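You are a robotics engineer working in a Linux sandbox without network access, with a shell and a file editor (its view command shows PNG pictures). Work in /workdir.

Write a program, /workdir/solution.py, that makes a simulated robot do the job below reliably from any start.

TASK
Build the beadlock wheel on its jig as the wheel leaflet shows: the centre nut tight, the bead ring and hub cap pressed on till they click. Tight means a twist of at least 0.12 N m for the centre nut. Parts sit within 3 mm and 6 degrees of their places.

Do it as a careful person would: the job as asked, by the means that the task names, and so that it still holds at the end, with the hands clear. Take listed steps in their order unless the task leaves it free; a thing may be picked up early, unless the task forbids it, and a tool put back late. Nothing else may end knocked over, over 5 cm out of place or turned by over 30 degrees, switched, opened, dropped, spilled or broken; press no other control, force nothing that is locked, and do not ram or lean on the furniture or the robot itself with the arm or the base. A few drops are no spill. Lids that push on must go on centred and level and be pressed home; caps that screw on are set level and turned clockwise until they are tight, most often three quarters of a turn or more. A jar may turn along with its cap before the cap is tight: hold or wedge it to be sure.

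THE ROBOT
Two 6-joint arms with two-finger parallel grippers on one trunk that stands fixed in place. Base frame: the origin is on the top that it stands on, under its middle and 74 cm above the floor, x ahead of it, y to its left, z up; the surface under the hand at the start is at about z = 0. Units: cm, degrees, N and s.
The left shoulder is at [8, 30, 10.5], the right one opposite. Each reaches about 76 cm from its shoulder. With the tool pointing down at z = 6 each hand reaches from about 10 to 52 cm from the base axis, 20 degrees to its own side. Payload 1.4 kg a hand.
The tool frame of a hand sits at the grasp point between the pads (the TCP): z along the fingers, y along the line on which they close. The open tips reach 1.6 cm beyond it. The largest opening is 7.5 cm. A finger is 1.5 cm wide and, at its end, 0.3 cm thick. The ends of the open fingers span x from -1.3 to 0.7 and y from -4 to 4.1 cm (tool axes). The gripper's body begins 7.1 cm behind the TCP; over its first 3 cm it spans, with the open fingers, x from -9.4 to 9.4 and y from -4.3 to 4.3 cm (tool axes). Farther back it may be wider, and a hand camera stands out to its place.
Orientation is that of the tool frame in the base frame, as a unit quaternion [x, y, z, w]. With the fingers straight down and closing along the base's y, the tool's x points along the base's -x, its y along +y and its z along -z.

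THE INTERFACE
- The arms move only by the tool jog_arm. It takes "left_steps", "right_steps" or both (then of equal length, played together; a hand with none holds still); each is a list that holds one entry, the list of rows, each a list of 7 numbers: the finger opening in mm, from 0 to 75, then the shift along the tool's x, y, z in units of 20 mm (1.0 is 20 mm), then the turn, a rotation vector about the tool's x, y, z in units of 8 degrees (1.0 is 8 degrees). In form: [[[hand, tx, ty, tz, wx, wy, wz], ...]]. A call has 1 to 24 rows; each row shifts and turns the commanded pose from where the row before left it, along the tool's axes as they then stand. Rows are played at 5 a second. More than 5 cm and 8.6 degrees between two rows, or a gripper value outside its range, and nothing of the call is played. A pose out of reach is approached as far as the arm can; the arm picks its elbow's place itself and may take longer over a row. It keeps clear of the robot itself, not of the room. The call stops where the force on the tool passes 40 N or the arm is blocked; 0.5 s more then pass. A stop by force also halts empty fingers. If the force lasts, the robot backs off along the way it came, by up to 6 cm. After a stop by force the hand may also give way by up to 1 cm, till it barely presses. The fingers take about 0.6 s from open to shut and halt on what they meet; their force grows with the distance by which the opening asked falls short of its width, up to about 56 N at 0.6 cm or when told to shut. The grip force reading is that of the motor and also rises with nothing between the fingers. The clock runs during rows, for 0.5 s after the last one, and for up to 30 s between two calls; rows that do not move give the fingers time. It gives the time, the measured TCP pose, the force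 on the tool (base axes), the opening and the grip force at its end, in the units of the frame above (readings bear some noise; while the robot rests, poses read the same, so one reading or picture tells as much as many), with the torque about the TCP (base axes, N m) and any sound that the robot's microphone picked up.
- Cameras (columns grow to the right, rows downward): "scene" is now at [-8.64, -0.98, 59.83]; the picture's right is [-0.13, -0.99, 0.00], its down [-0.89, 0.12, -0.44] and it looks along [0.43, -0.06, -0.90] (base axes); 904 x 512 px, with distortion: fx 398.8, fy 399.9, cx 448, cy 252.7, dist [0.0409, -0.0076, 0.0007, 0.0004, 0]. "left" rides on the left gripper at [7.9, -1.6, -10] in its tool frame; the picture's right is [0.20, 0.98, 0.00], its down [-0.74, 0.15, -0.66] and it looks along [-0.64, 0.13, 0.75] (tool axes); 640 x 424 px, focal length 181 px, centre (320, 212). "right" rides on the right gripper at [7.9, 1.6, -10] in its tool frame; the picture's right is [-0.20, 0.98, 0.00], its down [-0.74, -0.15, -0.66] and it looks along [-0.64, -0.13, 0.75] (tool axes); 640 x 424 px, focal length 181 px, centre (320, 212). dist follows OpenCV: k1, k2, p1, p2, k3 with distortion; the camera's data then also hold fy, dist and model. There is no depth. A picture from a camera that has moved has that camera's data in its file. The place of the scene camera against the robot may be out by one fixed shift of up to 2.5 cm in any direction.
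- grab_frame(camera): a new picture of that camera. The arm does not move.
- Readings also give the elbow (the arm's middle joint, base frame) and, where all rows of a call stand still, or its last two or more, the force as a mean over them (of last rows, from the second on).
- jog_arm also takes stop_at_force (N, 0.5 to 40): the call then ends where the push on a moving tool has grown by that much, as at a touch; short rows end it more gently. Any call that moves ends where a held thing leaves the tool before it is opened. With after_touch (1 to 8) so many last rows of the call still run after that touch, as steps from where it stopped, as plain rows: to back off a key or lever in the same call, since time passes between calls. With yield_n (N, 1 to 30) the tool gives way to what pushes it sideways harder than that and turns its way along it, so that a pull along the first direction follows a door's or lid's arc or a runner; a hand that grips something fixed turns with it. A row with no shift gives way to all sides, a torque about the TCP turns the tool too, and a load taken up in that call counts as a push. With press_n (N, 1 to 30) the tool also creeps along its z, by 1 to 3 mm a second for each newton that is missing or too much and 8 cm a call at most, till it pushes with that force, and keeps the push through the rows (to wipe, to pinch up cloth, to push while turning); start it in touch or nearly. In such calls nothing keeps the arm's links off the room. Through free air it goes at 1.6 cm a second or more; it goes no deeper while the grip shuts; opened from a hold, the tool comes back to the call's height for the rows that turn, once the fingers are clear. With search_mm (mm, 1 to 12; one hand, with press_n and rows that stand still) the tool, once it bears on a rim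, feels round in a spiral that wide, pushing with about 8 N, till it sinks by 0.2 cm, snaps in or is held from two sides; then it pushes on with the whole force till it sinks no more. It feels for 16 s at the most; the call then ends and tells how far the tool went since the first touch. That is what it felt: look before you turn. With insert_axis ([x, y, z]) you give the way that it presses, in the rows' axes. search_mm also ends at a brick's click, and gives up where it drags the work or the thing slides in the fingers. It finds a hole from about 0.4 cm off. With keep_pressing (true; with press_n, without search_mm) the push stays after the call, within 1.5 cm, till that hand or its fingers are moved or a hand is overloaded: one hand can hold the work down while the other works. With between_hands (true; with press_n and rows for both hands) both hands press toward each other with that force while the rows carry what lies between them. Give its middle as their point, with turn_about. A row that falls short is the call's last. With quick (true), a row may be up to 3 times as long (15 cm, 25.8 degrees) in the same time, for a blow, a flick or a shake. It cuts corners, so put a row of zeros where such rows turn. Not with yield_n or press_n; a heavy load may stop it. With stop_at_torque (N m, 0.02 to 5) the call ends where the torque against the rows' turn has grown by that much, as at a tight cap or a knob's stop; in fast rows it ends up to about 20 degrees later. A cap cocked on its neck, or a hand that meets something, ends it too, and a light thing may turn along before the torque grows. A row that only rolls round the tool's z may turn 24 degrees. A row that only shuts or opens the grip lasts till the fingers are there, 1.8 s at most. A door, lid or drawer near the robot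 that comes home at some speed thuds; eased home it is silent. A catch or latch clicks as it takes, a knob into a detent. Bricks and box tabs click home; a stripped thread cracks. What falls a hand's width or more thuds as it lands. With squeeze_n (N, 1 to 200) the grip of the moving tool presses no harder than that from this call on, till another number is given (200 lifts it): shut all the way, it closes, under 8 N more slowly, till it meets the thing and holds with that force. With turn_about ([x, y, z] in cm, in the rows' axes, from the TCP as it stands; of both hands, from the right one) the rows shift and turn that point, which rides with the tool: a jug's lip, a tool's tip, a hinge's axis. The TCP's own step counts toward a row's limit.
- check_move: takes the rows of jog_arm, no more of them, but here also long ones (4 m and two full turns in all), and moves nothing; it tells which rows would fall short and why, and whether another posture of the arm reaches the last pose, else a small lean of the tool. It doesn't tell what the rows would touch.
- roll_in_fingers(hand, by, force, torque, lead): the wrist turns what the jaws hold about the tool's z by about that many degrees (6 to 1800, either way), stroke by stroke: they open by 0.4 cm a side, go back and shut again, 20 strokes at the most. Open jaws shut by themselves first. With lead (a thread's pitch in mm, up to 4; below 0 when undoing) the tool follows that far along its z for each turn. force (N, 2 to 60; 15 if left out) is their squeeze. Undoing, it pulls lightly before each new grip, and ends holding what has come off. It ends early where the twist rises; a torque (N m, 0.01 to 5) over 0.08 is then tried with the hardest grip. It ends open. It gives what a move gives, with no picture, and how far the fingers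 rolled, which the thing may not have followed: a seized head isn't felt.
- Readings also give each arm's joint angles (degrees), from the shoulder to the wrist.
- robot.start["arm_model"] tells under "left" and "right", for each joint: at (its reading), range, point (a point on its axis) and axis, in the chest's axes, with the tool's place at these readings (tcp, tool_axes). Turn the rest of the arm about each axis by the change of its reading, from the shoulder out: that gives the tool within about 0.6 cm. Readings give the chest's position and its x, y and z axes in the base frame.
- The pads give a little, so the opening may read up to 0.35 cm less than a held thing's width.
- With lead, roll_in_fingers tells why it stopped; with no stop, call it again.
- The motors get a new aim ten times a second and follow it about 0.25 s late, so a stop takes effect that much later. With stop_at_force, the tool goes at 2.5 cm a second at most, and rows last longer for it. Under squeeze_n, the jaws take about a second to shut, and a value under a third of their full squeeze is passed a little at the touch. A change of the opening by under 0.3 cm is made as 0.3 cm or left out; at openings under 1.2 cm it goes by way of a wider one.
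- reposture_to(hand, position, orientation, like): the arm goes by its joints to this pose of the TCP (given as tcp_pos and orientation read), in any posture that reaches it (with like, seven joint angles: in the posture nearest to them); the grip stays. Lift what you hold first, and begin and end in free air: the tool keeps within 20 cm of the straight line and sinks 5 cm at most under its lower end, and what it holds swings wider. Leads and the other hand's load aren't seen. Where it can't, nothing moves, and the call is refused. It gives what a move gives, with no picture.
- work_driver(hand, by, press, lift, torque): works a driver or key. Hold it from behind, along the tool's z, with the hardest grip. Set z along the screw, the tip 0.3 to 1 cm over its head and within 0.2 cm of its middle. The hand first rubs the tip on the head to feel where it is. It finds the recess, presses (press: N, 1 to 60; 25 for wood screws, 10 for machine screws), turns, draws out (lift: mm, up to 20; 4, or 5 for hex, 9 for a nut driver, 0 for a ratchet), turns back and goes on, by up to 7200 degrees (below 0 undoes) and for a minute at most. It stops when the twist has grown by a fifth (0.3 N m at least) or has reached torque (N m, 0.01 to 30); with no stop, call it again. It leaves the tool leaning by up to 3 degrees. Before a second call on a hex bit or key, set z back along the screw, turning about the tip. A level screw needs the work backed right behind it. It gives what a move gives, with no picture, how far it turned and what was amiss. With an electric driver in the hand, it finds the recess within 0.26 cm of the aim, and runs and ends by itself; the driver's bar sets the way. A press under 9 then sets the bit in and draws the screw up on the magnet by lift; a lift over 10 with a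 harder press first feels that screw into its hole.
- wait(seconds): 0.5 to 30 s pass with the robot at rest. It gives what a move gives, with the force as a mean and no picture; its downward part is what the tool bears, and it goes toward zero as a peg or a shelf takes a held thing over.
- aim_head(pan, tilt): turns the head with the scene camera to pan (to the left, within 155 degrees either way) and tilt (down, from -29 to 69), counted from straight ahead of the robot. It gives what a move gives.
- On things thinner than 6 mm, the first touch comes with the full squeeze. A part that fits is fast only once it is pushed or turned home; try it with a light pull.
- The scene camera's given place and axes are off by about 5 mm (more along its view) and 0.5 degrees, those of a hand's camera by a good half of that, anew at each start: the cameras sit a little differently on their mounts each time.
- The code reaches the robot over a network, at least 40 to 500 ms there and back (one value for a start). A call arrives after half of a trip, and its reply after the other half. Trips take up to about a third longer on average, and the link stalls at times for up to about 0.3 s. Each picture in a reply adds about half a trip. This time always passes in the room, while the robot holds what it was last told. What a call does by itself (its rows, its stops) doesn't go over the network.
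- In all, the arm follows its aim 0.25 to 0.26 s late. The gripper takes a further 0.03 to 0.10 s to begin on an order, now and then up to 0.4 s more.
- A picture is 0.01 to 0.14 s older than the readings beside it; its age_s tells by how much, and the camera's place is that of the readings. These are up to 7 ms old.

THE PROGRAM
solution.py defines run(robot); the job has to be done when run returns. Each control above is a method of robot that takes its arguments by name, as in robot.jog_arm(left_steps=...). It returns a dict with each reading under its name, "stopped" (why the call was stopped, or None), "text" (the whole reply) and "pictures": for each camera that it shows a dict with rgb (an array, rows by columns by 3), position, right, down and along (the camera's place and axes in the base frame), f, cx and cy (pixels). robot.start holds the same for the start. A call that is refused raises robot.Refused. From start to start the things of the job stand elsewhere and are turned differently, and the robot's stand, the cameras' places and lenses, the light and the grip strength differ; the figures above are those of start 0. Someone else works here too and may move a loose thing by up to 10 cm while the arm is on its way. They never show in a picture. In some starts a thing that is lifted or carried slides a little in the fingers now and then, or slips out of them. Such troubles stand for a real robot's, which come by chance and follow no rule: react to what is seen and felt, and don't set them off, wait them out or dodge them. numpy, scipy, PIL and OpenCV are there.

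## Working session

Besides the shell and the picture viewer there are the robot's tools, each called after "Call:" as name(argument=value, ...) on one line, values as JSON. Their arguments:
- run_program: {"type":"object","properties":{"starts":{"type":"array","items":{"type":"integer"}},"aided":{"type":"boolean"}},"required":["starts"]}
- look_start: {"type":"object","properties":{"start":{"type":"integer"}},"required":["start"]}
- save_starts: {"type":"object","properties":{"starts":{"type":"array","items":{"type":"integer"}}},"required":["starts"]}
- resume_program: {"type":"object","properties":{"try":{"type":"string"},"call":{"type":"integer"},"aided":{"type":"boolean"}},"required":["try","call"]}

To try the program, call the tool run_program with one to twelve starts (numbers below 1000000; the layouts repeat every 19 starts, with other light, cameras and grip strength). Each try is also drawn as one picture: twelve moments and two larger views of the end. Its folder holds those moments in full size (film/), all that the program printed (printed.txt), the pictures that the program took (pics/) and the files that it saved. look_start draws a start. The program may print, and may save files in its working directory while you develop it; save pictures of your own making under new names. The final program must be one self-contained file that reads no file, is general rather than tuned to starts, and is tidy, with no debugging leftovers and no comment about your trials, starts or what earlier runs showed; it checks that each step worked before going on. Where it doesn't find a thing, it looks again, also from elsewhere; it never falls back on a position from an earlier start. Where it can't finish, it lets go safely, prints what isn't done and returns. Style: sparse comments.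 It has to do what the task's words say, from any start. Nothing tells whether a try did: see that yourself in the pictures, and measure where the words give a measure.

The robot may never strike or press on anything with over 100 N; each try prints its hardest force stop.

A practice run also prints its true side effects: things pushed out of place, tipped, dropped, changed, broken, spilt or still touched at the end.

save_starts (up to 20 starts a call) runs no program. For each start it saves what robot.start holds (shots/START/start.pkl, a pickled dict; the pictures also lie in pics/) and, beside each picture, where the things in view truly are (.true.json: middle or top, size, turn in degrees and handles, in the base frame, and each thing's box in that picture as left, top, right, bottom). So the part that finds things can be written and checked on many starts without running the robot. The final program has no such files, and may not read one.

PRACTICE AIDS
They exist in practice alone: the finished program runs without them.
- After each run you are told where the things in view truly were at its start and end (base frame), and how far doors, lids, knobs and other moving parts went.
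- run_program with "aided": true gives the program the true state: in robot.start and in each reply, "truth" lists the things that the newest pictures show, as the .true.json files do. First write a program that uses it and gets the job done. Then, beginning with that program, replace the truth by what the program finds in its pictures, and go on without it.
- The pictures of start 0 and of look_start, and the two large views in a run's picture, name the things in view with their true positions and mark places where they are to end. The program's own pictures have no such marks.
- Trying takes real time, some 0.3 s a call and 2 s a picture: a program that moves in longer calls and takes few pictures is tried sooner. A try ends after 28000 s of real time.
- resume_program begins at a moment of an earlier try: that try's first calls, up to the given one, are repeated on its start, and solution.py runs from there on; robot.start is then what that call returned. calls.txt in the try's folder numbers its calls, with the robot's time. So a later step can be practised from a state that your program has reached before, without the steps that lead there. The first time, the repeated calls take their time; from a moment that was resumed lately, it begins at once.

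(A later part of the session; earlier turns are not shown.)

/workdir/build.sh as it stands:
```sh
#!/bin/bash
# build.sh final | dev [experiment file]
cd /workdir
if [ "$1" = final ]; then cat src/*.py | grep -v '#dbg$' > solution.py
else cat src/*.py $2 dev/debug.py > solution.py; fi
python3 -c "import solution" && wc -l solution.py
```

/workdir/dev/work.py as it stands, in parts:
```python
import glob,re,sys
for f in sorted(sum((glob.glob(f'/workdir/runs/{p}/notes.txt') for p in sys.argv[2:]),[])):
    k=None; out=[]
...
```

```bash
cd /workdir/runs; grep -E "leant|EXTRA" 0[3-5]*/notes.txt | grep -vE "heard|held thing left|torque grew|out of reach" | sed -E 's/notes.txt//' | cut -c1-170 | awk '{k=$1; sub(/:.*/,"",k); if(n[k]++<2) print}' | head -20
```

```text
034_start12/:[264] EXTRA jog_arm {'the right forearm leant on something, up to 11 N': '', 'stops so far': 1, 'stopped in row 8 (right hand)': 'the arm was blocked; the co
034_start12/:[265] EXTRA jog_arm {'stops so far': 1}
034_start17/:[540] EXTRA jog_arm {'stops so far': '1, the hardest at 40 N', 'stopped in row 13 (left hand)': 'the force on the tool passed its limit at 40 N (the readings
034_start17/:[541] EXTRA jog_arm {'stops so far': '1, the hardest at 40 N'}
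042_start42/:[653] EXTRA jog_arm {'the right forearm leant on something, up to 7 N': ''}
042_start42/:[695] EXTRA jog_arm {'stops so far': '1, the hardest at 40 N', 'stopped in row 4 (right hand)': 'the force on the tool passed its limit at 40 N (the readings
042_start43/:[663] EXTRA jog_arm {'the right forearm leant on something, up to 5 N': ''}
042_start43/:[665] EXTRA jog_arm {'the right forearm leant on something, up to 6 N': ''}
044_start52/:[270] EXTRA jog_arm {'the right upper arm leant on something, up to 39 N': '', 'hardest press of base, trunk or arm so far': '37 N'}
044_start52/:[271] EXTRA jog_arm {'the right upper arm leant on something, up to 20 N': '', 'hardest press of base, trunk or arm so far': '37 N'}
053_start78/:[74] EXTRA jog_arm {'the right forearm leant on something, up to 18 N': '', 'stops so far': 1, 'stopped in row 13 (right hand)': 'the arm was blocked (forear
053_start78/:[75] EXTRA jog_arm {'stops so far': 1}
```

```bash
cd /workdir; ls; ls src; wc -l src/*.py
```

```text
build.sh
dev
exp
pics
resume.sh
runs
shots
solution.py
src
start0
v
a_geometry.py
b_vision.py
c_arm.py
d_parts.py
e_room.py
f_calibration.py
g_bench.py
h_handling.py
i_fastening.py
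j_job.py
   207 src/a_geometry.py
   149 src/b_vision.py
   259 src/c_arm.py
   338 src/d_parts.py
   146 src/e_room.py
   110 src/f_calibration.py
   324 src/g_bench.py
   321 src/h_handling.py
   129 src/i_fastening.py
    92 src/j_job.py
  2075 total
```

```bash
cd /workdir; grep -n "def viewpoints" -A70 src/*.py | cut -c1-170; grep -n "def cost" -A60 src/*.py | cut -c1-170
```

```text
src/g_bench.py:122:    def viewpoints(self, arm, target, count):
src/g_bench.py-123-        """Poses that show the target from postures that differ as much as they can."""
src/g_bench.py-124-        poses = []
src/g_bench.py-125-        for turn, pitch, distance, slant in lattice((-80, -40, 0, 40, 80), (0, 20, 40), (19, 26), (10, 25, 38)):
src/g_bench.py-126-            turned = tool_turn(heading(target - arm.base) + turn, pitch)
src/g_bench.py-127-            eye = target - distance * turned @ rotation(slant * LEFT) @ arm.mount[:3, 2]
src/g_bench.py-128-            if norm((target - self.wheel.place)[:2]) > 6.5 and self.wheel.hides(eye, np.array([target + UP]))[0]:
src/g_bench.py-129-                continue
src/g_bench.py-130-            pose = frame(eye - turned @ arm.mount[:3, 3], turned)
src/g_bench.py-131-            hand = apply(pose, hand_skin(7.5)) - self.jig.place
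src/g_bench.py-132-            gap = min(self.room.clearance(arm, pose), hand[:, 2].min() - CLUTTER, FLANK - np.abs(hand[:, 1]).max())
src/g_bench.py-133-            if gap > 1.5 and arm.margin(pose) > 5 and self.room.leeway(arm, pose) > BERTH:
src/g_bench.py-134-                poses.append(pose)
src/g_bench.py-135-        if len(poses) < count:
src/g_bench.py-136-            return []
src/g_bench.py-137-        postures = np.array([arm.solve(pose) for pose in poses]) * (2, 1, 1, 1, 1.5, 0.5)
src/g_bench.py-138-        chosen = [int(np.argmax([pose[2, 3] for pose in poses]))]
src/g_bench.py-139-        while len(chosen) < count:
src/g_bench.py-140-            chosen.append(int(norm(postures[:, None] - postures[chosen]).min(1).argmax()))
src/g_bench.py-141-        return [poses[k] for k in chosen[:1] + sorted(chosen[1:], key=lambda k: postures[k, 5])]
src/g_bench.py-142-
src/g_bench.py-143-    def calibrate(self):
src/g_bench.py-144-        calibration, shots, self.workers = Calibration(self.room.arms, self.jig), {}, []
src/g_bench.py-145-        for arm in self.room.arms:
src/g_bench.py-146-            shots[arm] = []
src/g_bench.py-147-            for pose in self.viewpoints(arm, self.jig.place + UP, 10):
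src/g_bench.py-148-                self.room.travel(arm, pose)
src/g_bench.py-149-                shots[arm].append(arm.snapshot())
src/g_bench.py-150-                keep(arm, arm.view(*shots[arm][-1])); DBG['views'][-1]['joints'] = shots[arm][-1][1]  #dbg
src/g_bench.py-151-            if shots[arm]:
src/g_bench.py-152-                calibrate_mount(arm, [picture for picture, *_ in shots[arm]])
src/g_bench.py-153-                if sum(calibration.add(arm, shot) for shot in shots[arm]) >= 5:
src/g_bench.py-154-                    self.workers.append(arm)
src/g_bench.py-155-                note('cal', arm.side, arm.errors[:6], calibration.values[:6], calibration.rms.max(), len(calibration.rms), self.jig.place)  #dbg
src/g_bench.py-156-                self.room.park(arm)
src/g_bench.py-157-        if not self.workers:
src/g_bench.py-158-            raise Failure("neither hand's camera could make out the jig")
src/g_bench.py-159-        for e, v in zip([e for e in DBG['views'] if 'joints' in e], [arm.view(*shot) for arm in shots for shot in shots[arm]]): e.update(pose=v.pose, t
src/g_bench.py-160-        return [arm.view(*shot) for arm in shots for shot in shots[arm]]
src/g_bench.py-161-
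src/g_bench.py-162-    def missing(self, kind):
src/g_bench.py-163-        return kind.count - self.wheel.count(kind) - sum(part.kind is kind for part in self.loose)
src/g_bench.py-164-
src/g_bench.py-165-    def others(self, part):
src/g_bench.py-166-        return [thing for thing in self.loose + [self.wheel] if thing is not part]
src/g_bench.py-167-
src/g_bench.py-168-    def is_free(self, pose, kind, but=None):
src/g_bench.py-169-        return all(norm(thing.place[:2] - pose[:2, 3]) > thing.shape.radius + kind.shape.radius - 0.5
src/g_bench.py-170-                   for thing in self.loose if thing is not but) and norm(pose[:2, 3] - self.jig.place[:2]) > 4
src/g_bench.py-171-
src/g_bench.py-172-    def survey(self, views):
src/g_bench.py-173-        found = [(support, pose, kind) for kind in KINDS for pose, support in tally(views, kind, self.jig.place)]
src/g_bench.py-174-        for support, pose, kind in sorted(found, key=lambda entry: -entry[0]):
src/g_bench.py-175-            if support > 0.15: note('found' if self.is_free(pose, kind) and self.missing(kind) else '  spurned', kind.name, pose[:2, 3], support)  #dbg
src/g_bench.py-176-            if support > 0.15 and self.missing(kind) and self.is_free(pose, kind):
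src/g_bench.py-177-                self.room.things.append(Part(kind, pose))
src/g_bench.py-178-        if not self.missing(CAP):
src/g_bench.py-179-            places = [pose[:3, 3] for pose, _ in tally(views, THUMB_NUT, self.jig.place)]
src/g_bench.py-180-            self.strangers = [place for place in places if all(norm(place - part.place) > 6 for part in self.loose)]
src/g_bench.py-181-        corners = [thing.place + sign * (thing.shape.radius + 3) for thing in self.loose for sign in (-1, 1)]
src/g_bench.py-182-        corners += [self.jig.place - 14, self.jig.place + 14]
src/g_bench.py-183-        self.room.surveyed = np.min(corners, axis=0), np.max(corners, axis=0)
src/g_bench.py-184-
src/g_bench.py-185-    def track(self, view, part):
src/g_bench.py-186-        """Tells whether the picture shows the part, where it was or where someone has moved it to."""
src/g_bench.py-187-        view, kind = view.behind(self.others(part)), part.kind
src/g_bench.py-188-        pose, score = pinpoint(view, kind, part.pose, 0.8)
src/g_bench.py-189-        first = score  #dbg
src/g_bench.py-190-        for other, likely in sightings(view, kind, self.jig.place) if score < 0.25 else []:
src/g_bench.py-191-            near = norm(other[:3, 3] - part.place) < 14
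src/g_bench.py-192-            if likely > max(0.25, score + 0.1) and near and self.is_free(other, kind, part):
src/h_handling.py:44:    def cost(self, arm, pose, rise, skip=()):
src/h_handling.py-45-        """How awkward a pose is, if the tool must also come straight down to it from the given rise."""
src/h_handling.py-46-        joints = arm.solve(pose)
src/h_handling.py-47-        margin = arm.kinematics.margin(joints)
src/h_handling.py-48-        if margin < 3 or (margin := min(margin, arm.margin(nudged(pose, rise * UP)))) < 3:
src/h_handling.py-49-            return np.inf
src/h_handling.py-50-        leeway, points = self.room.leeway(arm, pose), apply(pose, hand_skin(self.opening))
src/h_handling.py-51-        hits_wheel = self.wheel not in skip and min(self.wheel.distance(points + z * UP) for z in (0, 2, 4)) < 0
src/h_handling.py-52-        if leeway < -0.3 or self.headroom(pose) < 0 or hits_wheel:
src/h_handling.py-53-            return np.inf
src/h_handling.py-54-        room = min(self.room.elbow_room(points, [self.part, *skip]), leeway)
src/h_handling.py-55-        posture = ((joints[5] / 110) ** 2 + (joints[0] / 100) ** 2 + 0.2 * max(-20 - joints[1], 0)
src/h_handling.py-56-                   + (max(60 - joints[2], 0) / 20) ** 2 + 0.06 * max(8 - margin, 0) ** 2)
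src/h_handling.py-57-        return posture + 4 * max(1.6 - room, 0) ** 2 + 0.25 * max(BERTH - leeway, 0) ** 2
src/h_handling.py-58-
src/h_handling.py-59-    def grasp_cost(self, arm, grasp):
src/h_handling.py-60-        """Adds for a turn of the hand, a blocked sight of the part and like grasps that have been tried."""
src/h_handling.py-61-        turned = norm(difference(grasp, arm.pose)[1]) > 5
src/h_handling.py-62-        hidden = self.wheel.hides(apply(self.above(grasp), arm.mount[:3, 3]), self.part.skin).mean()
src/h_handling.py-63-        repeats = sum(norm(difference(grasp, tried)[1]) < 25 for tried in self.part.tried)
src/h_handling.py-64-        return self.cost(arm, grasp, self.look_rise) + 0.5 * turned + 4 * hidden + 1.5 * repeats ** 2
src/h_handling.py-65-
src/h_handling.py-66-    def best_seat(self, arm, grip):
src/h_handling.py-67-        """The cost of the seat that suits this grip best, and that seat."""
src/h_handling.py-68-        seats = self.wheel.seats(self.kind)
src/h_handling.py-69-        if self.kind is WEIGHT:
src/h_handling.py-70-            # The stud has to pass between the fingers.
src/h_handling.py-71-            facing = heading(inverse(grip)[:, 1]) - 90
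src/h_handling.py-72-            seats = [nudged(seat, turn=(heading(seat[:, 3]) + turn - facing) * UP)
src/h_handling.py-73-                     for seat in seats for turn in (0, 180)]
src/h_handling.py-74-        costs = [self.cost(arm, self.wheel.pose @ seat @ inverse(grip), self.kind.entry + 1.5, [self.wheel])
src/h_handling.py-75-                 for seat in seats]
src/h_handling.py-76-        return min(costs), seats[np.argmin(costs)]
src/h_handling.py-77-
src/h_handling.py-78-    def best_rest(self, arm, grip):
src/h_handling.py-79-        """The cost of setting the part down on a free spot, upright or else on its side, and the tool's pose there."""
src/h_handling.py-80-        spot, best = self.bench.free_spot(self.part, arm), (np.inf, None)
src/h_handling.py-81-        for pitch, turn in itertools.product(PITCHES + STEEP_PITCHES, range(-90, 91, 30)):
src/h_handling.py-82-            pose = frame(turn=tool_turn(heading(spot - arm.base) + turn, pitch))
src/h_handling.py-83-            held = Thing(self.kind.shape, self.kind.righted(pose @ grip))
src/h_handling.py-84-            tilt = tilt_of(held.pose)
src/h_handling.py-85-            if (lean := min(tilt, abs(tilt - self.kind.recline))) < 21:
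src/h_handling.py-86-                low = held.skin[:, 2].min()
src/h_handling.py-87-                fall = max(low + 0.1 - self.headroom(pose), 0)
src/h_handling.py-88-                pose = nudged(pose, spot - np.append(held.middle[:2], low - fall))
src/h_handling.py-89-                cost = self.cost(arm, pose, 2) + (lean / 6) ** 2 + 3 * fall + 20 * (tilt > 45)
src/h_handling.py-90-                best = min(best, (cost, pose), key=lambda option: option[0])
src/h_handling.py-91-        return best
src/h_handling.py-92-
src/h_handling.py-93-    def plan(self, arms):
src/h_handling.py-94-        """The arm and grasp that serve best, if any, and whether they can take the part straight to its seat."""
src/h_handling.py-95-        part, least, best = self.part, np.inf, None
src/h_handling.py-96-        for pitch, arm in itertools.product(PITCHES, arms):
src/h_handling.py-97-            floor = (pitch / 16) ** 2
src/h_handling.py-98-            if floor > least:
src/h_handling.py-99-                break
src/h_handling.py-100-            poses = self.grasps(arm, pitch)
src/h_handling.py-101-            costs = [floor + self.grasp_cost(arm, pose) for pose in poses]
src/h_handling.py-102-            for k in np.argsort(costs)[:6]:
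src/h_handling.py-103-                if costs[k] < least:
src/h_handling.py-104-                    grip = inverse(poses[k]) @ part.pose
```

```bash
cd /workdir; ./build.sh final; sed -n 1,620p solution.py
```

```text
2028 solution.py
"""Builds the beadlock wheel on its jig. Lengths are in cm, angles in degrees, in the base frame."""
import collections
import copy
import functools
import itertools
import re
from dataclasses import dataclass, replace

import cv2
import numpy as np
from scipy.spatial import ConvexHull
from scipy.spatial.transform import Rotation

AHEAD, LEFT, UP = np.eye(3)


class Failure(Exception):
    """A step did not work."""


class Missing(Failure):
    """A part is nowhere to be seen."""


class Stopped(Failure):
    """The robot ended a move early."""


# ---------------------------------------------------------------- geometry

def norm(v):
    return np.linalg.norm(v, axis=-1)


def unit(v):
    v = np.asarray(v, float)
    return v / np.maximum(norm(v), 1e-9)[..., None]


def wrap(angle, period=360):
    return (angle + period / 2) % period - period / 2


def heading(v):
    return np.degrees(np.arctan2(v[1], v[0]))


def turn_between(a, b, axis):
    a, b = a - axis * (a @ axis), b - axis * (b @ axis)
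    return np.degrees(np.arctan2(np.linalg.det([a, b, axis]), a @ b))


def rotation(turn):
    return cv2.Rodrigues(np.radians(np.asarray(turn, float)))[0]


def frame(position=(0, 0, 0), turn=(0, 0, 0)):
    """A pose from a position and a rotation vector or matrix."""
    pose = np.eye(4)
    pose[:3, :3] = turn if np.ndim(turn) == 2 else rotation(turn)
    pose[:3, 3] = position
    return pose


def inverse(pose):
    return frame(-pose[:3, :3].T @ pose[:3, 3], pose[:3, :3].T)


def apply(pose, points):
    return np.asarray(points, float) @ pose[:3, :3].T + pose[:3, 3]


def nudged(pose, shift=(0, 0, 0), turn=(0, 0, 0)):
    """The pose shifted, and turned about its own origin, in base axes."""
    return frame(pose[:3, 3] + shift, frame(turn=turn)[:3, :3] @ pose[:3, :3])


def difference(pose, reference):
    """The shift and turn that nudge the reference into the pose."""
    turn = Rotation.from_matrix(pose[:3, :3] @ reference[:3, :3].T).as_rotvec(degrees=True)
    return pose[:3, 3] - reference[:3, 3], turn


def line(start, end, stride):
    """Poses from the start (left out) to the end, a stride apart."""
    shift, turn = difference(end, start)
    count = int(max(norm(shift) / stride, norm(turn) / 7)) + 1
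    return [nudged(start, shift * k / count, turn * k / count) for k in range(1, count + 1)]


def eased(start, poses):
    """The same way, with its last stride slowed down."""
    shift, turn = difference(([start] + poses)[-2], poses[-1])
    return poses[:-1] + [nudged(poses[-1], shift * left, turn * left) for left in (0.45, 0.15, 0)]


def bridged(values):
    """The values with their dips filled in."""
    return np.minimum(np.maximum.accumulate(values), np.maximum.accumulate(values[::-1])[::-1])


def tilt_of(pose):
    return np.degrees(np.arccos(np.clip(pose[2, 2], -1, 1)))


def compass(count, phase=0):
    angles = np.radians(phase + np.arange(count) * 360 / count)
    return np.stack([np.cos(angles), np.sin(angles), np.zeros(count)], axis=1)


def lattice(*ticks):
    return np.array(list(itertools.product(*ticks)), float)


def grid(reach, step):
    """Level offsets that fill a disc."""
    ticks = np.arange(-int(reach / step), int(reach / step) + 1) * step
    offsets = lattice(ticks, ticks, [0])
    return offsets[norm(offsets) <= reach + 1e-6]


class Shape:
    """A solid made of upright tubes, each (x, y, bore radius, outer radius, bottom, top)."""

    def __init__(self, *tubes):
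        self.tubes = np.array(tubes, float)
        self.radius = (norm(self.tubes[:, :2]) + self.tubes[:, 3]).max()
        self.height = self.tubes[:, 5].max()
        self.skin = np.vstack([compass(int(8 + 8 * radius)) * radius + (x, y, z)
                               for x, y, bore, outer, *ends in self.tubes
                               for z in ends for radius in np.arange(outer, bore, -0.9)])

    def shifted(self, shift):
        x, y, z = shift
        return Shape(*self.tubes + (x, y, 0, 0, z, z))

    def distance(self, points):
        x, y, bore, outer, bottom, top = self.tubes.T
        radius = np.hypot(points[:, :1] - x, points[:, 1:2] - y)
        beside = np.maximum(radius - outer, np.where(bore > 0, bore - radius, -np.inf))
        above = np.maximum(points[:, 2:] - top, bottom - points[:, 2:])
        return np.where((beside > 0) & (above > 0), np.hypot(beside, above), np.maximum(beside, above)).min()

    def hides(self, eye, points, shrink=0.02):
        hidden = np.zeros(len(points), bool)
        rays = points - eye
        rise = np.where(np.abs(rays[:, 2]) < 1e-9, 1e-9, rays[:, 2])
        for x, y, bore, outer, bottom, top in self.tubes:
            ends = (np.array([[bottom + shrink], [top - shrink]]) - eye[2]) / rise
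            first, last = np.clip(ends.min(0), 0, 1), np.clip(ends.max(0), 0, 1)
            start, flat = eye[:2] - (x, y), rays[:, :2]
            closest = np.clip(-(flat @ start) / np.maximum((flat ** 2).sum(1), 1e-9), first, last)
            near, enter, leave = (norm(start + flat * t[:, None]) for t in (closest, first, last))
            hidden |= (last > first) & (near < outer - shrink) & (np.maximum(enter, leave) > bore + shrink)
        return hidden

    def outline(self, eye, spacing):
        """Points and tangents of the edges that can be seen from the eye."""
        points, tangents = [], []
        for x, y, bore, outer, bottom, top in self.tubes:
            for radius, z in itertools.product((outer, bore) if bore else (outer,), (bottom, top)):
                spokes = compass(max(12, int(6.3 * radius / spacing)))
                points.append(spokes * radius + (x, y, z))
                tangents.append(np.cross(UP, spokes))
            toward = eye[:2] - (x, y)
            if norm(toward) > 1.5 * outer:
                heights = np.arange(bottom + spacing, top - spacing / 2, 1.5 * spacing)
                for side in (-1, 1):
                    spoke = compass(1, heading(toward) + side * np.degrees(np.arccos(outer / norm(toward))))
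                    points.append(spoke * outer + (x, y, 0) + heights[:, None] * UP)
                    tangents.append(np.tile(UP, (len(heights), 1)))
        points, tangents = np.vstack(points), np.vstack(tangents)
        seen = ~self.hides(eye, points)
        return points[seen], tangents[seen]


class Hulls:
    """A solid made of convex pieces, each given by its corners."""

    def __init__(self, *pieces):
        self.pieces = [ConvexHull(corners) for corners in pieces]

    def hides(self, eye, points, grow=0.08):
        hidden = np.zeros(len(points), bool)
        for piece in self.pieces:
            height = piece.equations @ np.append(eye, 1) - grow
            slope = (points - eye) @ piece.equations[:, :3].T
            crossing = -height / np.where(slope == 0, 1e-9, slope)
            first = np.where(slope < 0, crossing, 0).max(1)
            hidden |= first < np.minimum(np.where(slope >= 0, crossing, 1).min(1), 1)
        return hidden

    def outline(self, eye, spacing):
        """Points and tangents of the silhouette."""
        points, tangents = [], []
        for piece in self.pieces:
            facing = piece.equations @ np.append(eye, 1) > 0
            for face, corner in np.argwhere(facing[:, None] & ~facing[piece.neighbors]):
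                a, b = piece.points[np.delete(piece.simplices[face], corner)]
                count = int(norm(b - a) / spacing) + 1
                edge = a + (b - a) * (np.arange(count)[:, None] + 0.5) / count
                beside = 0.02 * unit(np.cross(b - a, a - eye))
                beyond = [self.hides(eye, eye + 3 * (edge + side * beside - eye), 0) for side in (-1, 1)]
                points.append(edge[beyond[0] != beyond[1]])
                tangents.append(np.tile(unit(b - a), (len(points[-1]), 1)))
        return np.vstack(points), np.vstack(tangents)


# ---------------------------------------------------------------- pictures

class View:
    """A picture, the pose of its camera (right, down, along) and the solids that block its sight."""

    def __init__(self, picture, pose, blockers=()):
        rgb = np.ascontiguousarray(picture["rgb"])
        self.focal = np.array([picture["f"], picture.get("fy", picture["f"])])
        self.centre = np.array([picture["cx"], picture["cy"]]) - 0.5
        if picture.get("dist") is not None:
            lens = np.array([[self.focal[0], 0, self.centre[0]], [0, self.focal[1], self.centre[1]], [0, 0, 1]])
            rgb = cv2.undistort(rgb, lens, np.array(picture["dist"], float))
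        self.image = cv2.GaussianBlur(rgb.astype(np.float32), (0, 0), 0.6)
        self.size = np.array(rgb.shape[1::-1])
        self.pose, self.blockers = pose, list(blockers)
        self.colours = self.colour_masks()

    @staticmethod
    def reported_pose(picture):
        axes = np.array([picture["right"], picture["down"], picture["along"]], float).T
        return frame(picture["position"], Rotation.from_matrix(axes).as_matrix())

    @property
    def eye(self):
        return self.pose[:3, 3]

    def behind(self, things):
        """The same view, with these things blocking its sight as well."""
        view = copy.copy(self)
        view.blockers = self.blockers + [(thing.shape, thing.pose) for thing in things]
        return view

    def discounting(self, parts):
        """The same view, with these parts marked in their colours' masks as telling nothing."""
        view = copy.copy(self)
        view.colours = copy.deepcopy(self.colours)
        for part in parts:
            mask = view.colours[part.kind.colour]
            spots = np.argwhere(mask > 0)
            mask[tuple(spots[part.hides(self.eye, self.on_level(spots[:, ::-1], 0), -0.25)].T)] = -1
        return view

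    def colour_masks(self):
        """Masks of the parts' colours, judged against the grey of the table."""
        spots = self.image[::4, ::4].reshape(-1, 3)
        greyish = spots[(spots.min(1) > 0.7 * spots.max(1)) & (spots[:, 1] >= np.median(spots[:, 1]))]
        balanced = (self.image + 3) / (np.median(greyish, axis=0) if len(greyish) else 150)
        red, green, blue = np.moveaxis(balanced, 2, 0)
        masks = {"red": (green < 0.55 * red) & (blue > 0.6 * green),
                 "brass": (blue < 0.68 * green) & (green < 1.05 * red) & (green > 0.45 * red),
                 "blue": red < 0.72 * blue,
                 "black": (balanced.max(2) < 0.45) & (balanced.min(2) > 0.55 * balanced.max(2)),
                 "grey": (green > 0.3) & (balanced.min(2) > 0.55 * balanced.max(2))}
        return {name: mask.astype(np.float32) for name, mask in masks.items()}

    def project(self, points):
        local = (points - self.eye) @ self.pose[:3, :3]
        return local[..., :2] / np.maximum(local[..., 2:], 0.1) * self.focal + self.centre

    def on_level(self, pixels, z):
        flat = (np.asarray(pixels, float) - self.centre) / self.focal
        rays = np.concatenate([flat, np.ones_like(flat[..., :1])], axis=-1) @ self.pose[:3, :3].T
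        return self.eye + rays * (z - self.eye[2]) / np.minimum(rays[..., 2:], -1e-3)

    def pixel_size(self, point):
        return max((point - self.eye) @ self.pose[:3, 2], 2.0) / self.focal[0]

    def sample(self, pixels, image=None):
        image = self.image if image is None else image
        flat = pixels.reshape(-1, 2).astype(np.float32)
        rows = np.resize(flat, (len(flat) // 512 + 1, 512, 2))
        values = cv2.remap(image, rows, None, cv2.INTER_LINEAR, borderMode=cv2.BORDER_REPLICATE)
        return values.reshape(-1, *image.shape[2:])[:len(flat)].reshape(pixels.shape[:-1] + image.shape[2:])

    def shows(self, points):
        pixels = self.project(points)
        seen = ((pixels > 3) & (pixels < self.size - 4)).all(1)
        for solid, pose in self.blockers:
            back = inverse(pose)
            seen &= ~solid.hides(apply(back, self.eye), apply(back, points))
        return seen

    def edges(self, shape, pose, gap=2.0):
        """The shape's visible edge points in its own frame, with their pixels and normals in the picture."""
        local, tangents = shape.outline(apply(inverse(pose), self.eye), gap * self.pixel_size(pose[:3, 3]))
        seen = self.shows(apply(pose, local))
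        local, tangents = local[seen], tangents[seen]
        pixels = self.project(apply(pose, local))
        along = unit(self.project(apply(pose, local + 0.01 * tangents)) - pixels)
        return local, pixels, along[:, ::-1] * (1, -1)

    def contrast(self, pixels, normals):
        a, b = self.sample(pixels + 0.7 * normals), self.sample(pixels - 0.7 * normals)
        return norm(a - b) / np.sqrt((a + b).mean(-1) + 30)

    def agreement(self, pixels, normals):
        """From 0 to 1: how well the picture bears out these edges."""
        across, along = self.contrast(pixels, normals), self.contrast(pixels, normals[..., ::-1] * (1, -1))
        return ((across - along) / (across + along + 0.5)).mean(-1)

    def support(self, shape, pose):
        _, pixels, normals = self.edges(shape, pose, 1.5)
        return self.agreement(pixels, normals) if len(pixels) >= 8 else 0.0

    def search(self, shape, pose, offsets, toll=0.0):
        """The best of the pose's shifted copies, and its agreement less a toll on the shift."""
        local, _, normals = self.edges(shape, pose)
        if len(local) < 8:
            return pose, 0.0
        skip = len(local) // 130 + 1
        scores = self.agreement(self.project(apply(pose, local[::skip]) + offsets[:, None]), normals[::skip])
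        scores = scores - toll * norm(offsets)
        return nudged(pose, offsets[scores.argmax()]), scores.max()

    def nearest_edges(self, pixels, normals, reach):
        """How far along each normal the picture has an edge, and how sure that edge is."""
        steps = np.arange(-reach, reach + 0.01, 0.25)
        contrast = self.contrast(pixels[:, None] + normals[:, None] * steps[:, None], normals[:, None])
        contrast = cv2.GaussianBlur(contrast, (7, 1), 1.5, borderType=cv2.BORDER_REPLICATE)
        peaks = (contrast[:, 1:-1] >= contrast[:, :-2]) & (contrast[:, 1:-1] > contrast[:, 2:])
        best = (contrast[:, 1:-1] * peaks * np.exp(-1.5 * (steps[1:-1] / reach) ** 2)).argmax(1)
        rows = np.arange(len(pixels))
        before, peak, after = (contrast[rows, best + k] for k in range(3))
        fraction = np.clip((before - after) / np.minimum(before - 2 * peak + after, -1e-6) / 2, -1, 1)
        return steps[best + 1] + 0.25 * fraction, peaks[rows, best] * peak ** 2 / (peak ** 2 + 1)

    def misfit(self, shape, pose, reach):
        """The normal equations of the shift and turn that bring the shape's edges onto the picture's."""
        local, pixels, normals = self.edges(shape, pose, 1.5)
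        if len(local) < 8:
            return np.zeros((6, 6)), np.zeros(6)
        misses, weights = self.nearest_edges(pixels, normals, reach)
        weights = weights / (1 + (misses / (0.4 * reach)) ** 2) / 0.6 ** 2
        moved = [self.project(apply(nudged(pose, step[:3], step[3:]), local)) for step in np.eye(6) * 0.01]
        slopes = ((np.array(moved) - pixels) * normals).sum(-1) / 0.01
        return slopes * weights @ slopes.T, slopes @ (weights * misses)


def fit(views, shape, pose, spread, prior=None, widest=2.5):
    """The pose fitted to the edges, and its support. The spread's columns are the likely shifts and turns."""
    prior = pose if prior is None else prior
    spread = np.diag(spread) if np.ndim(spread) == 1 else spread
    amounts = np.linalg.lstsq(spread, np.concatenate(difference(pose, prior)), rcond=1e-6)[0]
    for reach in (reach for reach in (12, 9, 7, 5, 3.5, 2.5, 2.0, 1.5, 1.5, 1.25, 1.25) if reach <= widest):
        stiffness, pull = map(sum, zip(*(view.misfit(shape, pose, reach) for view in views)))
        amounts += np.linalg.solve(spread.T @ stiffness @ spread + np.eye(len(amounts)), spread.T @ pull - amounts)
        pose = nudged(prior, *(spread @ amounts).reshape(2, 3))
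    return pose, np.mean([view.support(shape, pose) for view in views])


# ---------------------------------------------------------------- arms

FINGERTIP = 1.6
# Sections of a finger in the tool frame: z, least x, greatest x, thickness.
FINGER = np.array([(1.48, -0.55, 0.56, 0.24), (-1.37, -2.72, 0.71, 0.66), (-6.5, -4.85, 0.62, 2.9)])
HAND_BODY = np.vstack([lattice(np.linspace(-9.4, 2.9, 8), np.linspace(-4.3, 4.3, 6), (-7.1, -10)),
                       lattice((6, 8.5, 11), (-4, -1.3, 1.3, 4), (-8.3, -12.5)),
                       compass(12) * 5 + (-4.4, 0, -16), compass(12) * 8 + (-4.4, 0, -22)])


def tool_turn(yaw, pitch=0):
    """The fingers point down, tipped forward by the pitch; the camera looks along the yaw."""
    return rotation(yaw * UP) @ rotation(-pitch * LEFT) @ np.diag([-1.0, 1, -1])


def finger_pieces(gap):
    return [[(x, side * (gap / 2 + y), z) for z, *xs, thickness in sections for x in xs for y in (0, thickness)]
            for sections in (FINGER[:2], FINGER[1:]) for side in (-1, 1)]


def hand_solid(gap):
    half = max(gap / 2 + 3, 5)
    return Hulls(*finger_pieces(gap), lattice((-9.4, 2.9), (-half, half), (-25, -6.5)))


@functools.lru_cache
def hand_skin(gap):
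    points = [HAND_BODY]
    for z in (FINGERTIP, 1.2, 0.8, 0.3, -0.4, -1.3, -2.3, -3.5, -4.7, -5.8, -7):
        back, front, thickness = (np.interp(-z, -FINGER[:, 0], column) for column in FINGER.T[1:])
        flare = np.interp(z, (-5.8, -4.7, -3.5, -1.4), (4.8, 2.2, 0.8, 0))
        section = lattice(np.linspace(back - flare, front, 5 + round(flare)), (gap / 2, gap / 2 + thickness), [z])
        points += [section, section * (1, -1, 1)]
    return np.vstack(points)


class Kinematics:
    JOINTS = [0, 1, 3, 4, 5, 6]

    def __init__(self, model, chest):
        self.zero = np.array(model["at"])[self.JOINTS]
        self.limits = np.array(model["range"])[self.JOINTS]
        self.points = apply(chest, model["point"])[self.JOINTS]
        self.axes = unit(model["axis"])[self.JOINTS] @ chest[:3, :3].T
        self.tool = chest @ frame(model["tcp"], Rotation.from_matrix(np.transpose(model["tool_axes"])).as_matrix())
        along = np.linalg.lstsq(self.axes[4:].T, self.points[5] - self.points[4], rcond=None)[0]
        self.wrist = self.points[5] - along[1] * self.axes[5]
        self.base = self.points[0] * (1, 1, 0)

    def chain(self, joints):
        """The tool's pose, and a point on each joint's axis and that axis."""
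        carry, points, axes = np.eye(4), [], []
        for point, axis, angle in zip(self.points, self.axes, joints - self.zero):
            points.append(apply(carry, point))
            axes.append(carry[:3, :3] @ axis)
            turn = rotation(axis * angle)
            carry = carry @ frame(point - turn @ point, turn)
        return carry @ self.tool, np.array(points), np.array(axes)

    def pose(self, joints):
        return self.chain(joints)[0]

    def solve(self, pose):
        """Joint angles for the pose, elbow up; the elbow comes out straight where the pose is too far."""
        points, axes, hinge = self.points, self.axes, self.axes[1]
        carry = pose @ inverse(self.tool)
        wrist = apply(carry, self.wrist) - points[0]
        swing = turn_between(np.cross(hinge, UP), wrist, axes[0])
        back = rotation(-swing * axes[0])
        wrist, turn = back @ wrist + points[0], back @ carry[:3, :3]
        last = turn @ axes[5]
        fifth = unit(np.cross(hinge, last)) * np.sign(np.linalg.det([hinge, axes[5], axes[4]]))
        pitch = turn_between(axes[4], fifth, hinge)
        pitched = rotation(pitch * hinge)
        lean = turn_between(pitched @ axes[5], last, fifth)
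        roll = turn_between(rotation(lean * fifth) @ pitched @ self.tool[:3, 0], turn @ self.tool[:3, 0], last)
        span = wrist - pitched @ (self.wrist - points[3]) - points[1]
        upper, fore = points[2] - points[1], points[3] - points[2]
        cosine = (span @ span - upper @ upper - fore @ fore) / (2 * norm(upper) * norm(fore))
        elbow = np.degrees(np.arccos(np.clip(cosine, -1, 1))) - turn_between(upper, fore, hinge)
        shoulder = turn_between(upper + rotation(elbow * hinge) @ fore, span, hinge)
        return wrap(self.zero + (swing, shoulder, elbow, pitch - shoulder - elbow, lean, roll))

    def blend(self, readings, pose):
        """The joint angles that best suit both their own coarse readings and the tool's."""
        joints = np.array(readings)[self.JOINTS]
        tool, points, axes = self.chain(joints)
        trust = np.repeat([1.9, 0.6], 3)
        slopes = np.hstack([np.radians(np.cross(axes, tool[:3, 3] - points)), axes]) * trust
        misses = np.concatenate(difference(pose, tool)) * trust
        return joints + np.linalg.solve(slopes @ slopes.T + np.eye(6), slopes @ misses)

    def margin(self, joints):
        return min((joints - self.limits[:, 0]).min(), (self.limits[:, 1] - joints).min())

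    def gravity(self, joints):
        """Roughly the torque of the links' weight on each joint, in N m."""
        tool, points, axes = self.chain(joints)
        centres = np.array([points[0], points[1:3].mean(0), points[2:4].mean(0), *points[4:], apply(tool, (-3, 0, -8))])
        weights = np.triu(np.tile([0, 1.4, 1.0, 0.45, 0.4, 0.8], (6, 1))) * 0.0981
        levers = weights @ centres - weights.sum(1)[:, None] * points
        return (np.cross(levers, -UP) * axes).sum(1)


class Arm:
    """Moves one arm in true poses: its errors and its joints' friction are allowed for."""

    # Joint offsets, sag per N m, and the camera's shift and turn on its mount.
    USUAL_ERRORS = np.array([0, 0, 0, 0, 0, 0, 0, 0.03, 0.17, 0.2, 0.35, 0, 0, 0, 0, 0, 0, 0])
    ERROR_SPREAD = np.array([1, 1, 1, 2.5, 2.5, 2.5, 0.01, 0.02, 0.07, 0.1, 0.15, 0.01,
                             0.04, 0.04, 0.05, 0.2, 0.2, 0.2])
    BACKLASH = np.array([0.12, 0, 0, 0, 0.03, 0.04])
    DEAD_BAND = np.array([0.14, 0.25, 0.25, 0.25, 0.18, 0.2])
    STIFFNESS = np.radians([80, 80, 80, 10, 10, 10])

    def __init__(self, robot, side):
        self.robot, self.side, start = robot, side, robot.start
        chest = frame(start["chest position"], Rotation.from_matrix(np.transpose(start["chest axes"])).as_matrix())
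        self.kinematics = Kinematics(start["arm_model"][side], chest)
        self.base = self.kinematics.base
        self.errors, self.stance = self.USUAL_ERRORS, frame()
        self.slack, self.sounds = np.zeros(6), []
        self.joints = self.aim = self.kinematics.zero
        self.read(start)
        self.aim = self.joints
        self.mount = inverse(self.kinematics.pose(self.joints)) @ View.reported_pose(start["pictures"][side])
        self.opening = 7.5
        self.load = self.grip = None

    def read(self, reply):
        turn = Rotation.from_quat(reply[self.side + "_orientation"]).as_matrix()
        joints = self.kinematics.blend(reply[self.side + "_joint angles"], frame(reply[self.side + "_tcp_pos"], turn))
        self.slack = np.clip(self.slack - (joints - self.joints), -self.BACKLASH, self.BACKLASH)
        self.joints = joints
        self.gap = reply[self.side + "_finger_gap"]
        self.force = np.array(reply[self.side + "_wrist_force"])
        self.torque = np.array(reply[self.side + "_ft_torque"])
        self.sounds += re.findall("[a-z]+", str(reply.get("heard") or ""))

    def bent(self, joints, errors):
        return joints + errors[:6] + errors[6:12] * self.kinematics.gravity(joints)

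    def pose_at(self, joints):
        return self.stance @ self.kinematics.pose(self.bent(joints, self.errors))

    def camera_on_tool(self, errors):
        return frame(errors[12:15], errors[15:]) @ self.mount

    @property
    def pose(self):
        return self.pose_at(self.joints + self.slack)

    def solve(self, pose):
        """What the joints read when the tool truly is at the pose."""
        true = self.kinematics.solve(inverse(self.stance) @ pose)
        guess = true - self.errors[:6]
        return guess + true - self.bent(guess, self.errors)

    def margin(self, pose):
        return self.kinematics.margin(self.solve(pose))

    def snapshot(self):
        return self.robot.grab_frame(camera=self.side)["pictures"][self.side], self.joints + self.slack, self.gap

    def view(self, picture, joints, gap):
        tool = self.pose_at(joints)
        return View(picture, tool @ self.camera_on_tool(self.errors), [(hand_solid(gap), tool)])

    def look(self):
        return self.view(*self.snapshot())

    def row(self, start, end):
        shift, turn = difference(inverse(start) @ end, np.eye(4))
        return [float(self.opening * 10), *(shift / 2).tolist(), *(turn / 8).tolist()]

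    def rows(self, aims):
        poses = [self.kinematics.pose(self.aim)]
        for aim in aims:
            poses += line(poses[-1], self.kinematics.pose(aim), 4.5)
        return list(map(self.row, poses, poses[1:]))

    def may_go(self, start, goal):
        """Whether the robot, which keeps clear of itself, would let the tool go from the start to the goal."""
        poses = [self.kinematics.pose(joints) for joints in (self.aim, self.solve(start), self.solve(goal))]
        answer = self.robot.check_move(**{self.side + "_steps": [list(map(self.row, poses, poses[1:]))]})
        return not re.search(r"no clear posture|short: row 2", answer["text"])

    def play(self, aims, **options):
        """Commands these joint angles one after the other."""
        if min(map(self.kinematics.margin, aims)) < -1.9:
            raise Failure(f"a move is out of the {self.side} arm's reach")
        aims = np.clip(aims, *(self.kinematics.limits + (0.3, -0.3)).T)
        rows = self.rows(aims)
        for first in range(0, len(rows), 24):
            try:
                reply = self.robot.jog_arm(**{self.side + "_steps": [rows[first:first + 24]]}, **options)
            except self.robot.Refused as refusal:
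                raise Failure(f"a move was refused: {refusal}") from refusal
            self.read(reply)
            trouble = reply["stopped"] or next((key for key in reply if "out of reach" in key), None)
            if trouble:
                self.aim = self.joints
                raise Stopped(trouble)
        self.aim = aims[-1]

    def follow(self, poses, free=True, **options):
        """Leads each joint by its dead band. A move through free air also shows how far the command has drifted."""
        aims, aim, last = [], self.aim, self.joints + self.slack
        for pose in poses:
            joints = self.solve(pose)
            sense = np.sign(joints - last) * (np.abs(joints - last) > 0.08)
            aim = np.where(sense, joints + sense * (self.DEAD_BAND + self.BACKLASH), aim)
            last = np.where(sense, joints, last)
            aims.append(aim)
        moved = aim != self.aim
        self.play(aims + [aim], **options)
        drift = self.joints + self.slack - last
        if free and np.abs(drift).max() > 1.2 and norm(self.force) < 4:
            self.aim = self.aim + drift
            self.move(poses[-1], free=False)
        elif free:
            self.aim = self.aim + 0.5 * moved * np.clip(drift, -0.8, 0.8)

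    def move(self, goal, stride=1.0, **options):
        self.follow(eased(self.pose, line(self.pose, goal, stride)), **options)

    def settle(self, goal, tolerance=0.06, sway=0.3):
        """The joints stick over short ways, so each try takes a run-up."""
        for _ in range(4):
            miss = difference(self.pose, goal)[0]
            if norm(miss * (1, 1, 0.3)) < tolerance and norm(difference(self.pose, goal)[1]) < 0.7:
                break
            across = unit(np.cross(goal[:3, 3] - self.base, UP))
            aside = sway * np.sign(miss @ across) * (abs(miss @ across) > 0.6 * tolerance)
            start = nudged(goal, 0.7 * UP + aside * across)
            self.follow(line(self.pose, start, 1.5) + [start] + eased(start, line(start, goal, 0.4)))

    def set_fingers(self, opening, **options):
        """First takes the lead off the joints, which would creep meanwhile."""
        self.play([self.joints])
        self.opening = min(opening, 7.5)
        self.play([self.aim] * 2, **options)

    def press(self, pose, force):
        """Pushes straight down with the fingertips, which rest on something at about this pose."""
        joints = self.solve(pose)
        tool, points, axes = self.kinematics.chain(joints)
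        torques = np.cross(axes, apply(tool, FINGERTIP * UP) - points) @ -UP * force / 100
        aim = joints + torques / self.STIFFNESS
        self.play([*np.linspace(self.aim, aim, 4)[1:], aim])


# ---------------------------------------------------------------- the wheel's parts

SCREWS = lattice((-3.4, 3.4), (-4.4, 4.4), [0.88])
POCKETS = compass(4, 45) * 1.49
JIG = Shape((0, 0, 0, 2.5, 0.8, 2.2), *[(x, y, 0, 0.37, 0.8, z) for x, y, z in SCREWS])
JIG_PLATE = Shape((0, 0, 0, 5.2, 0, 0.8), *[(x, y, 0, 0.9, 0, z) for x, y, z in SCREWS])


@dataclass(eq=False)
class Kind:
```

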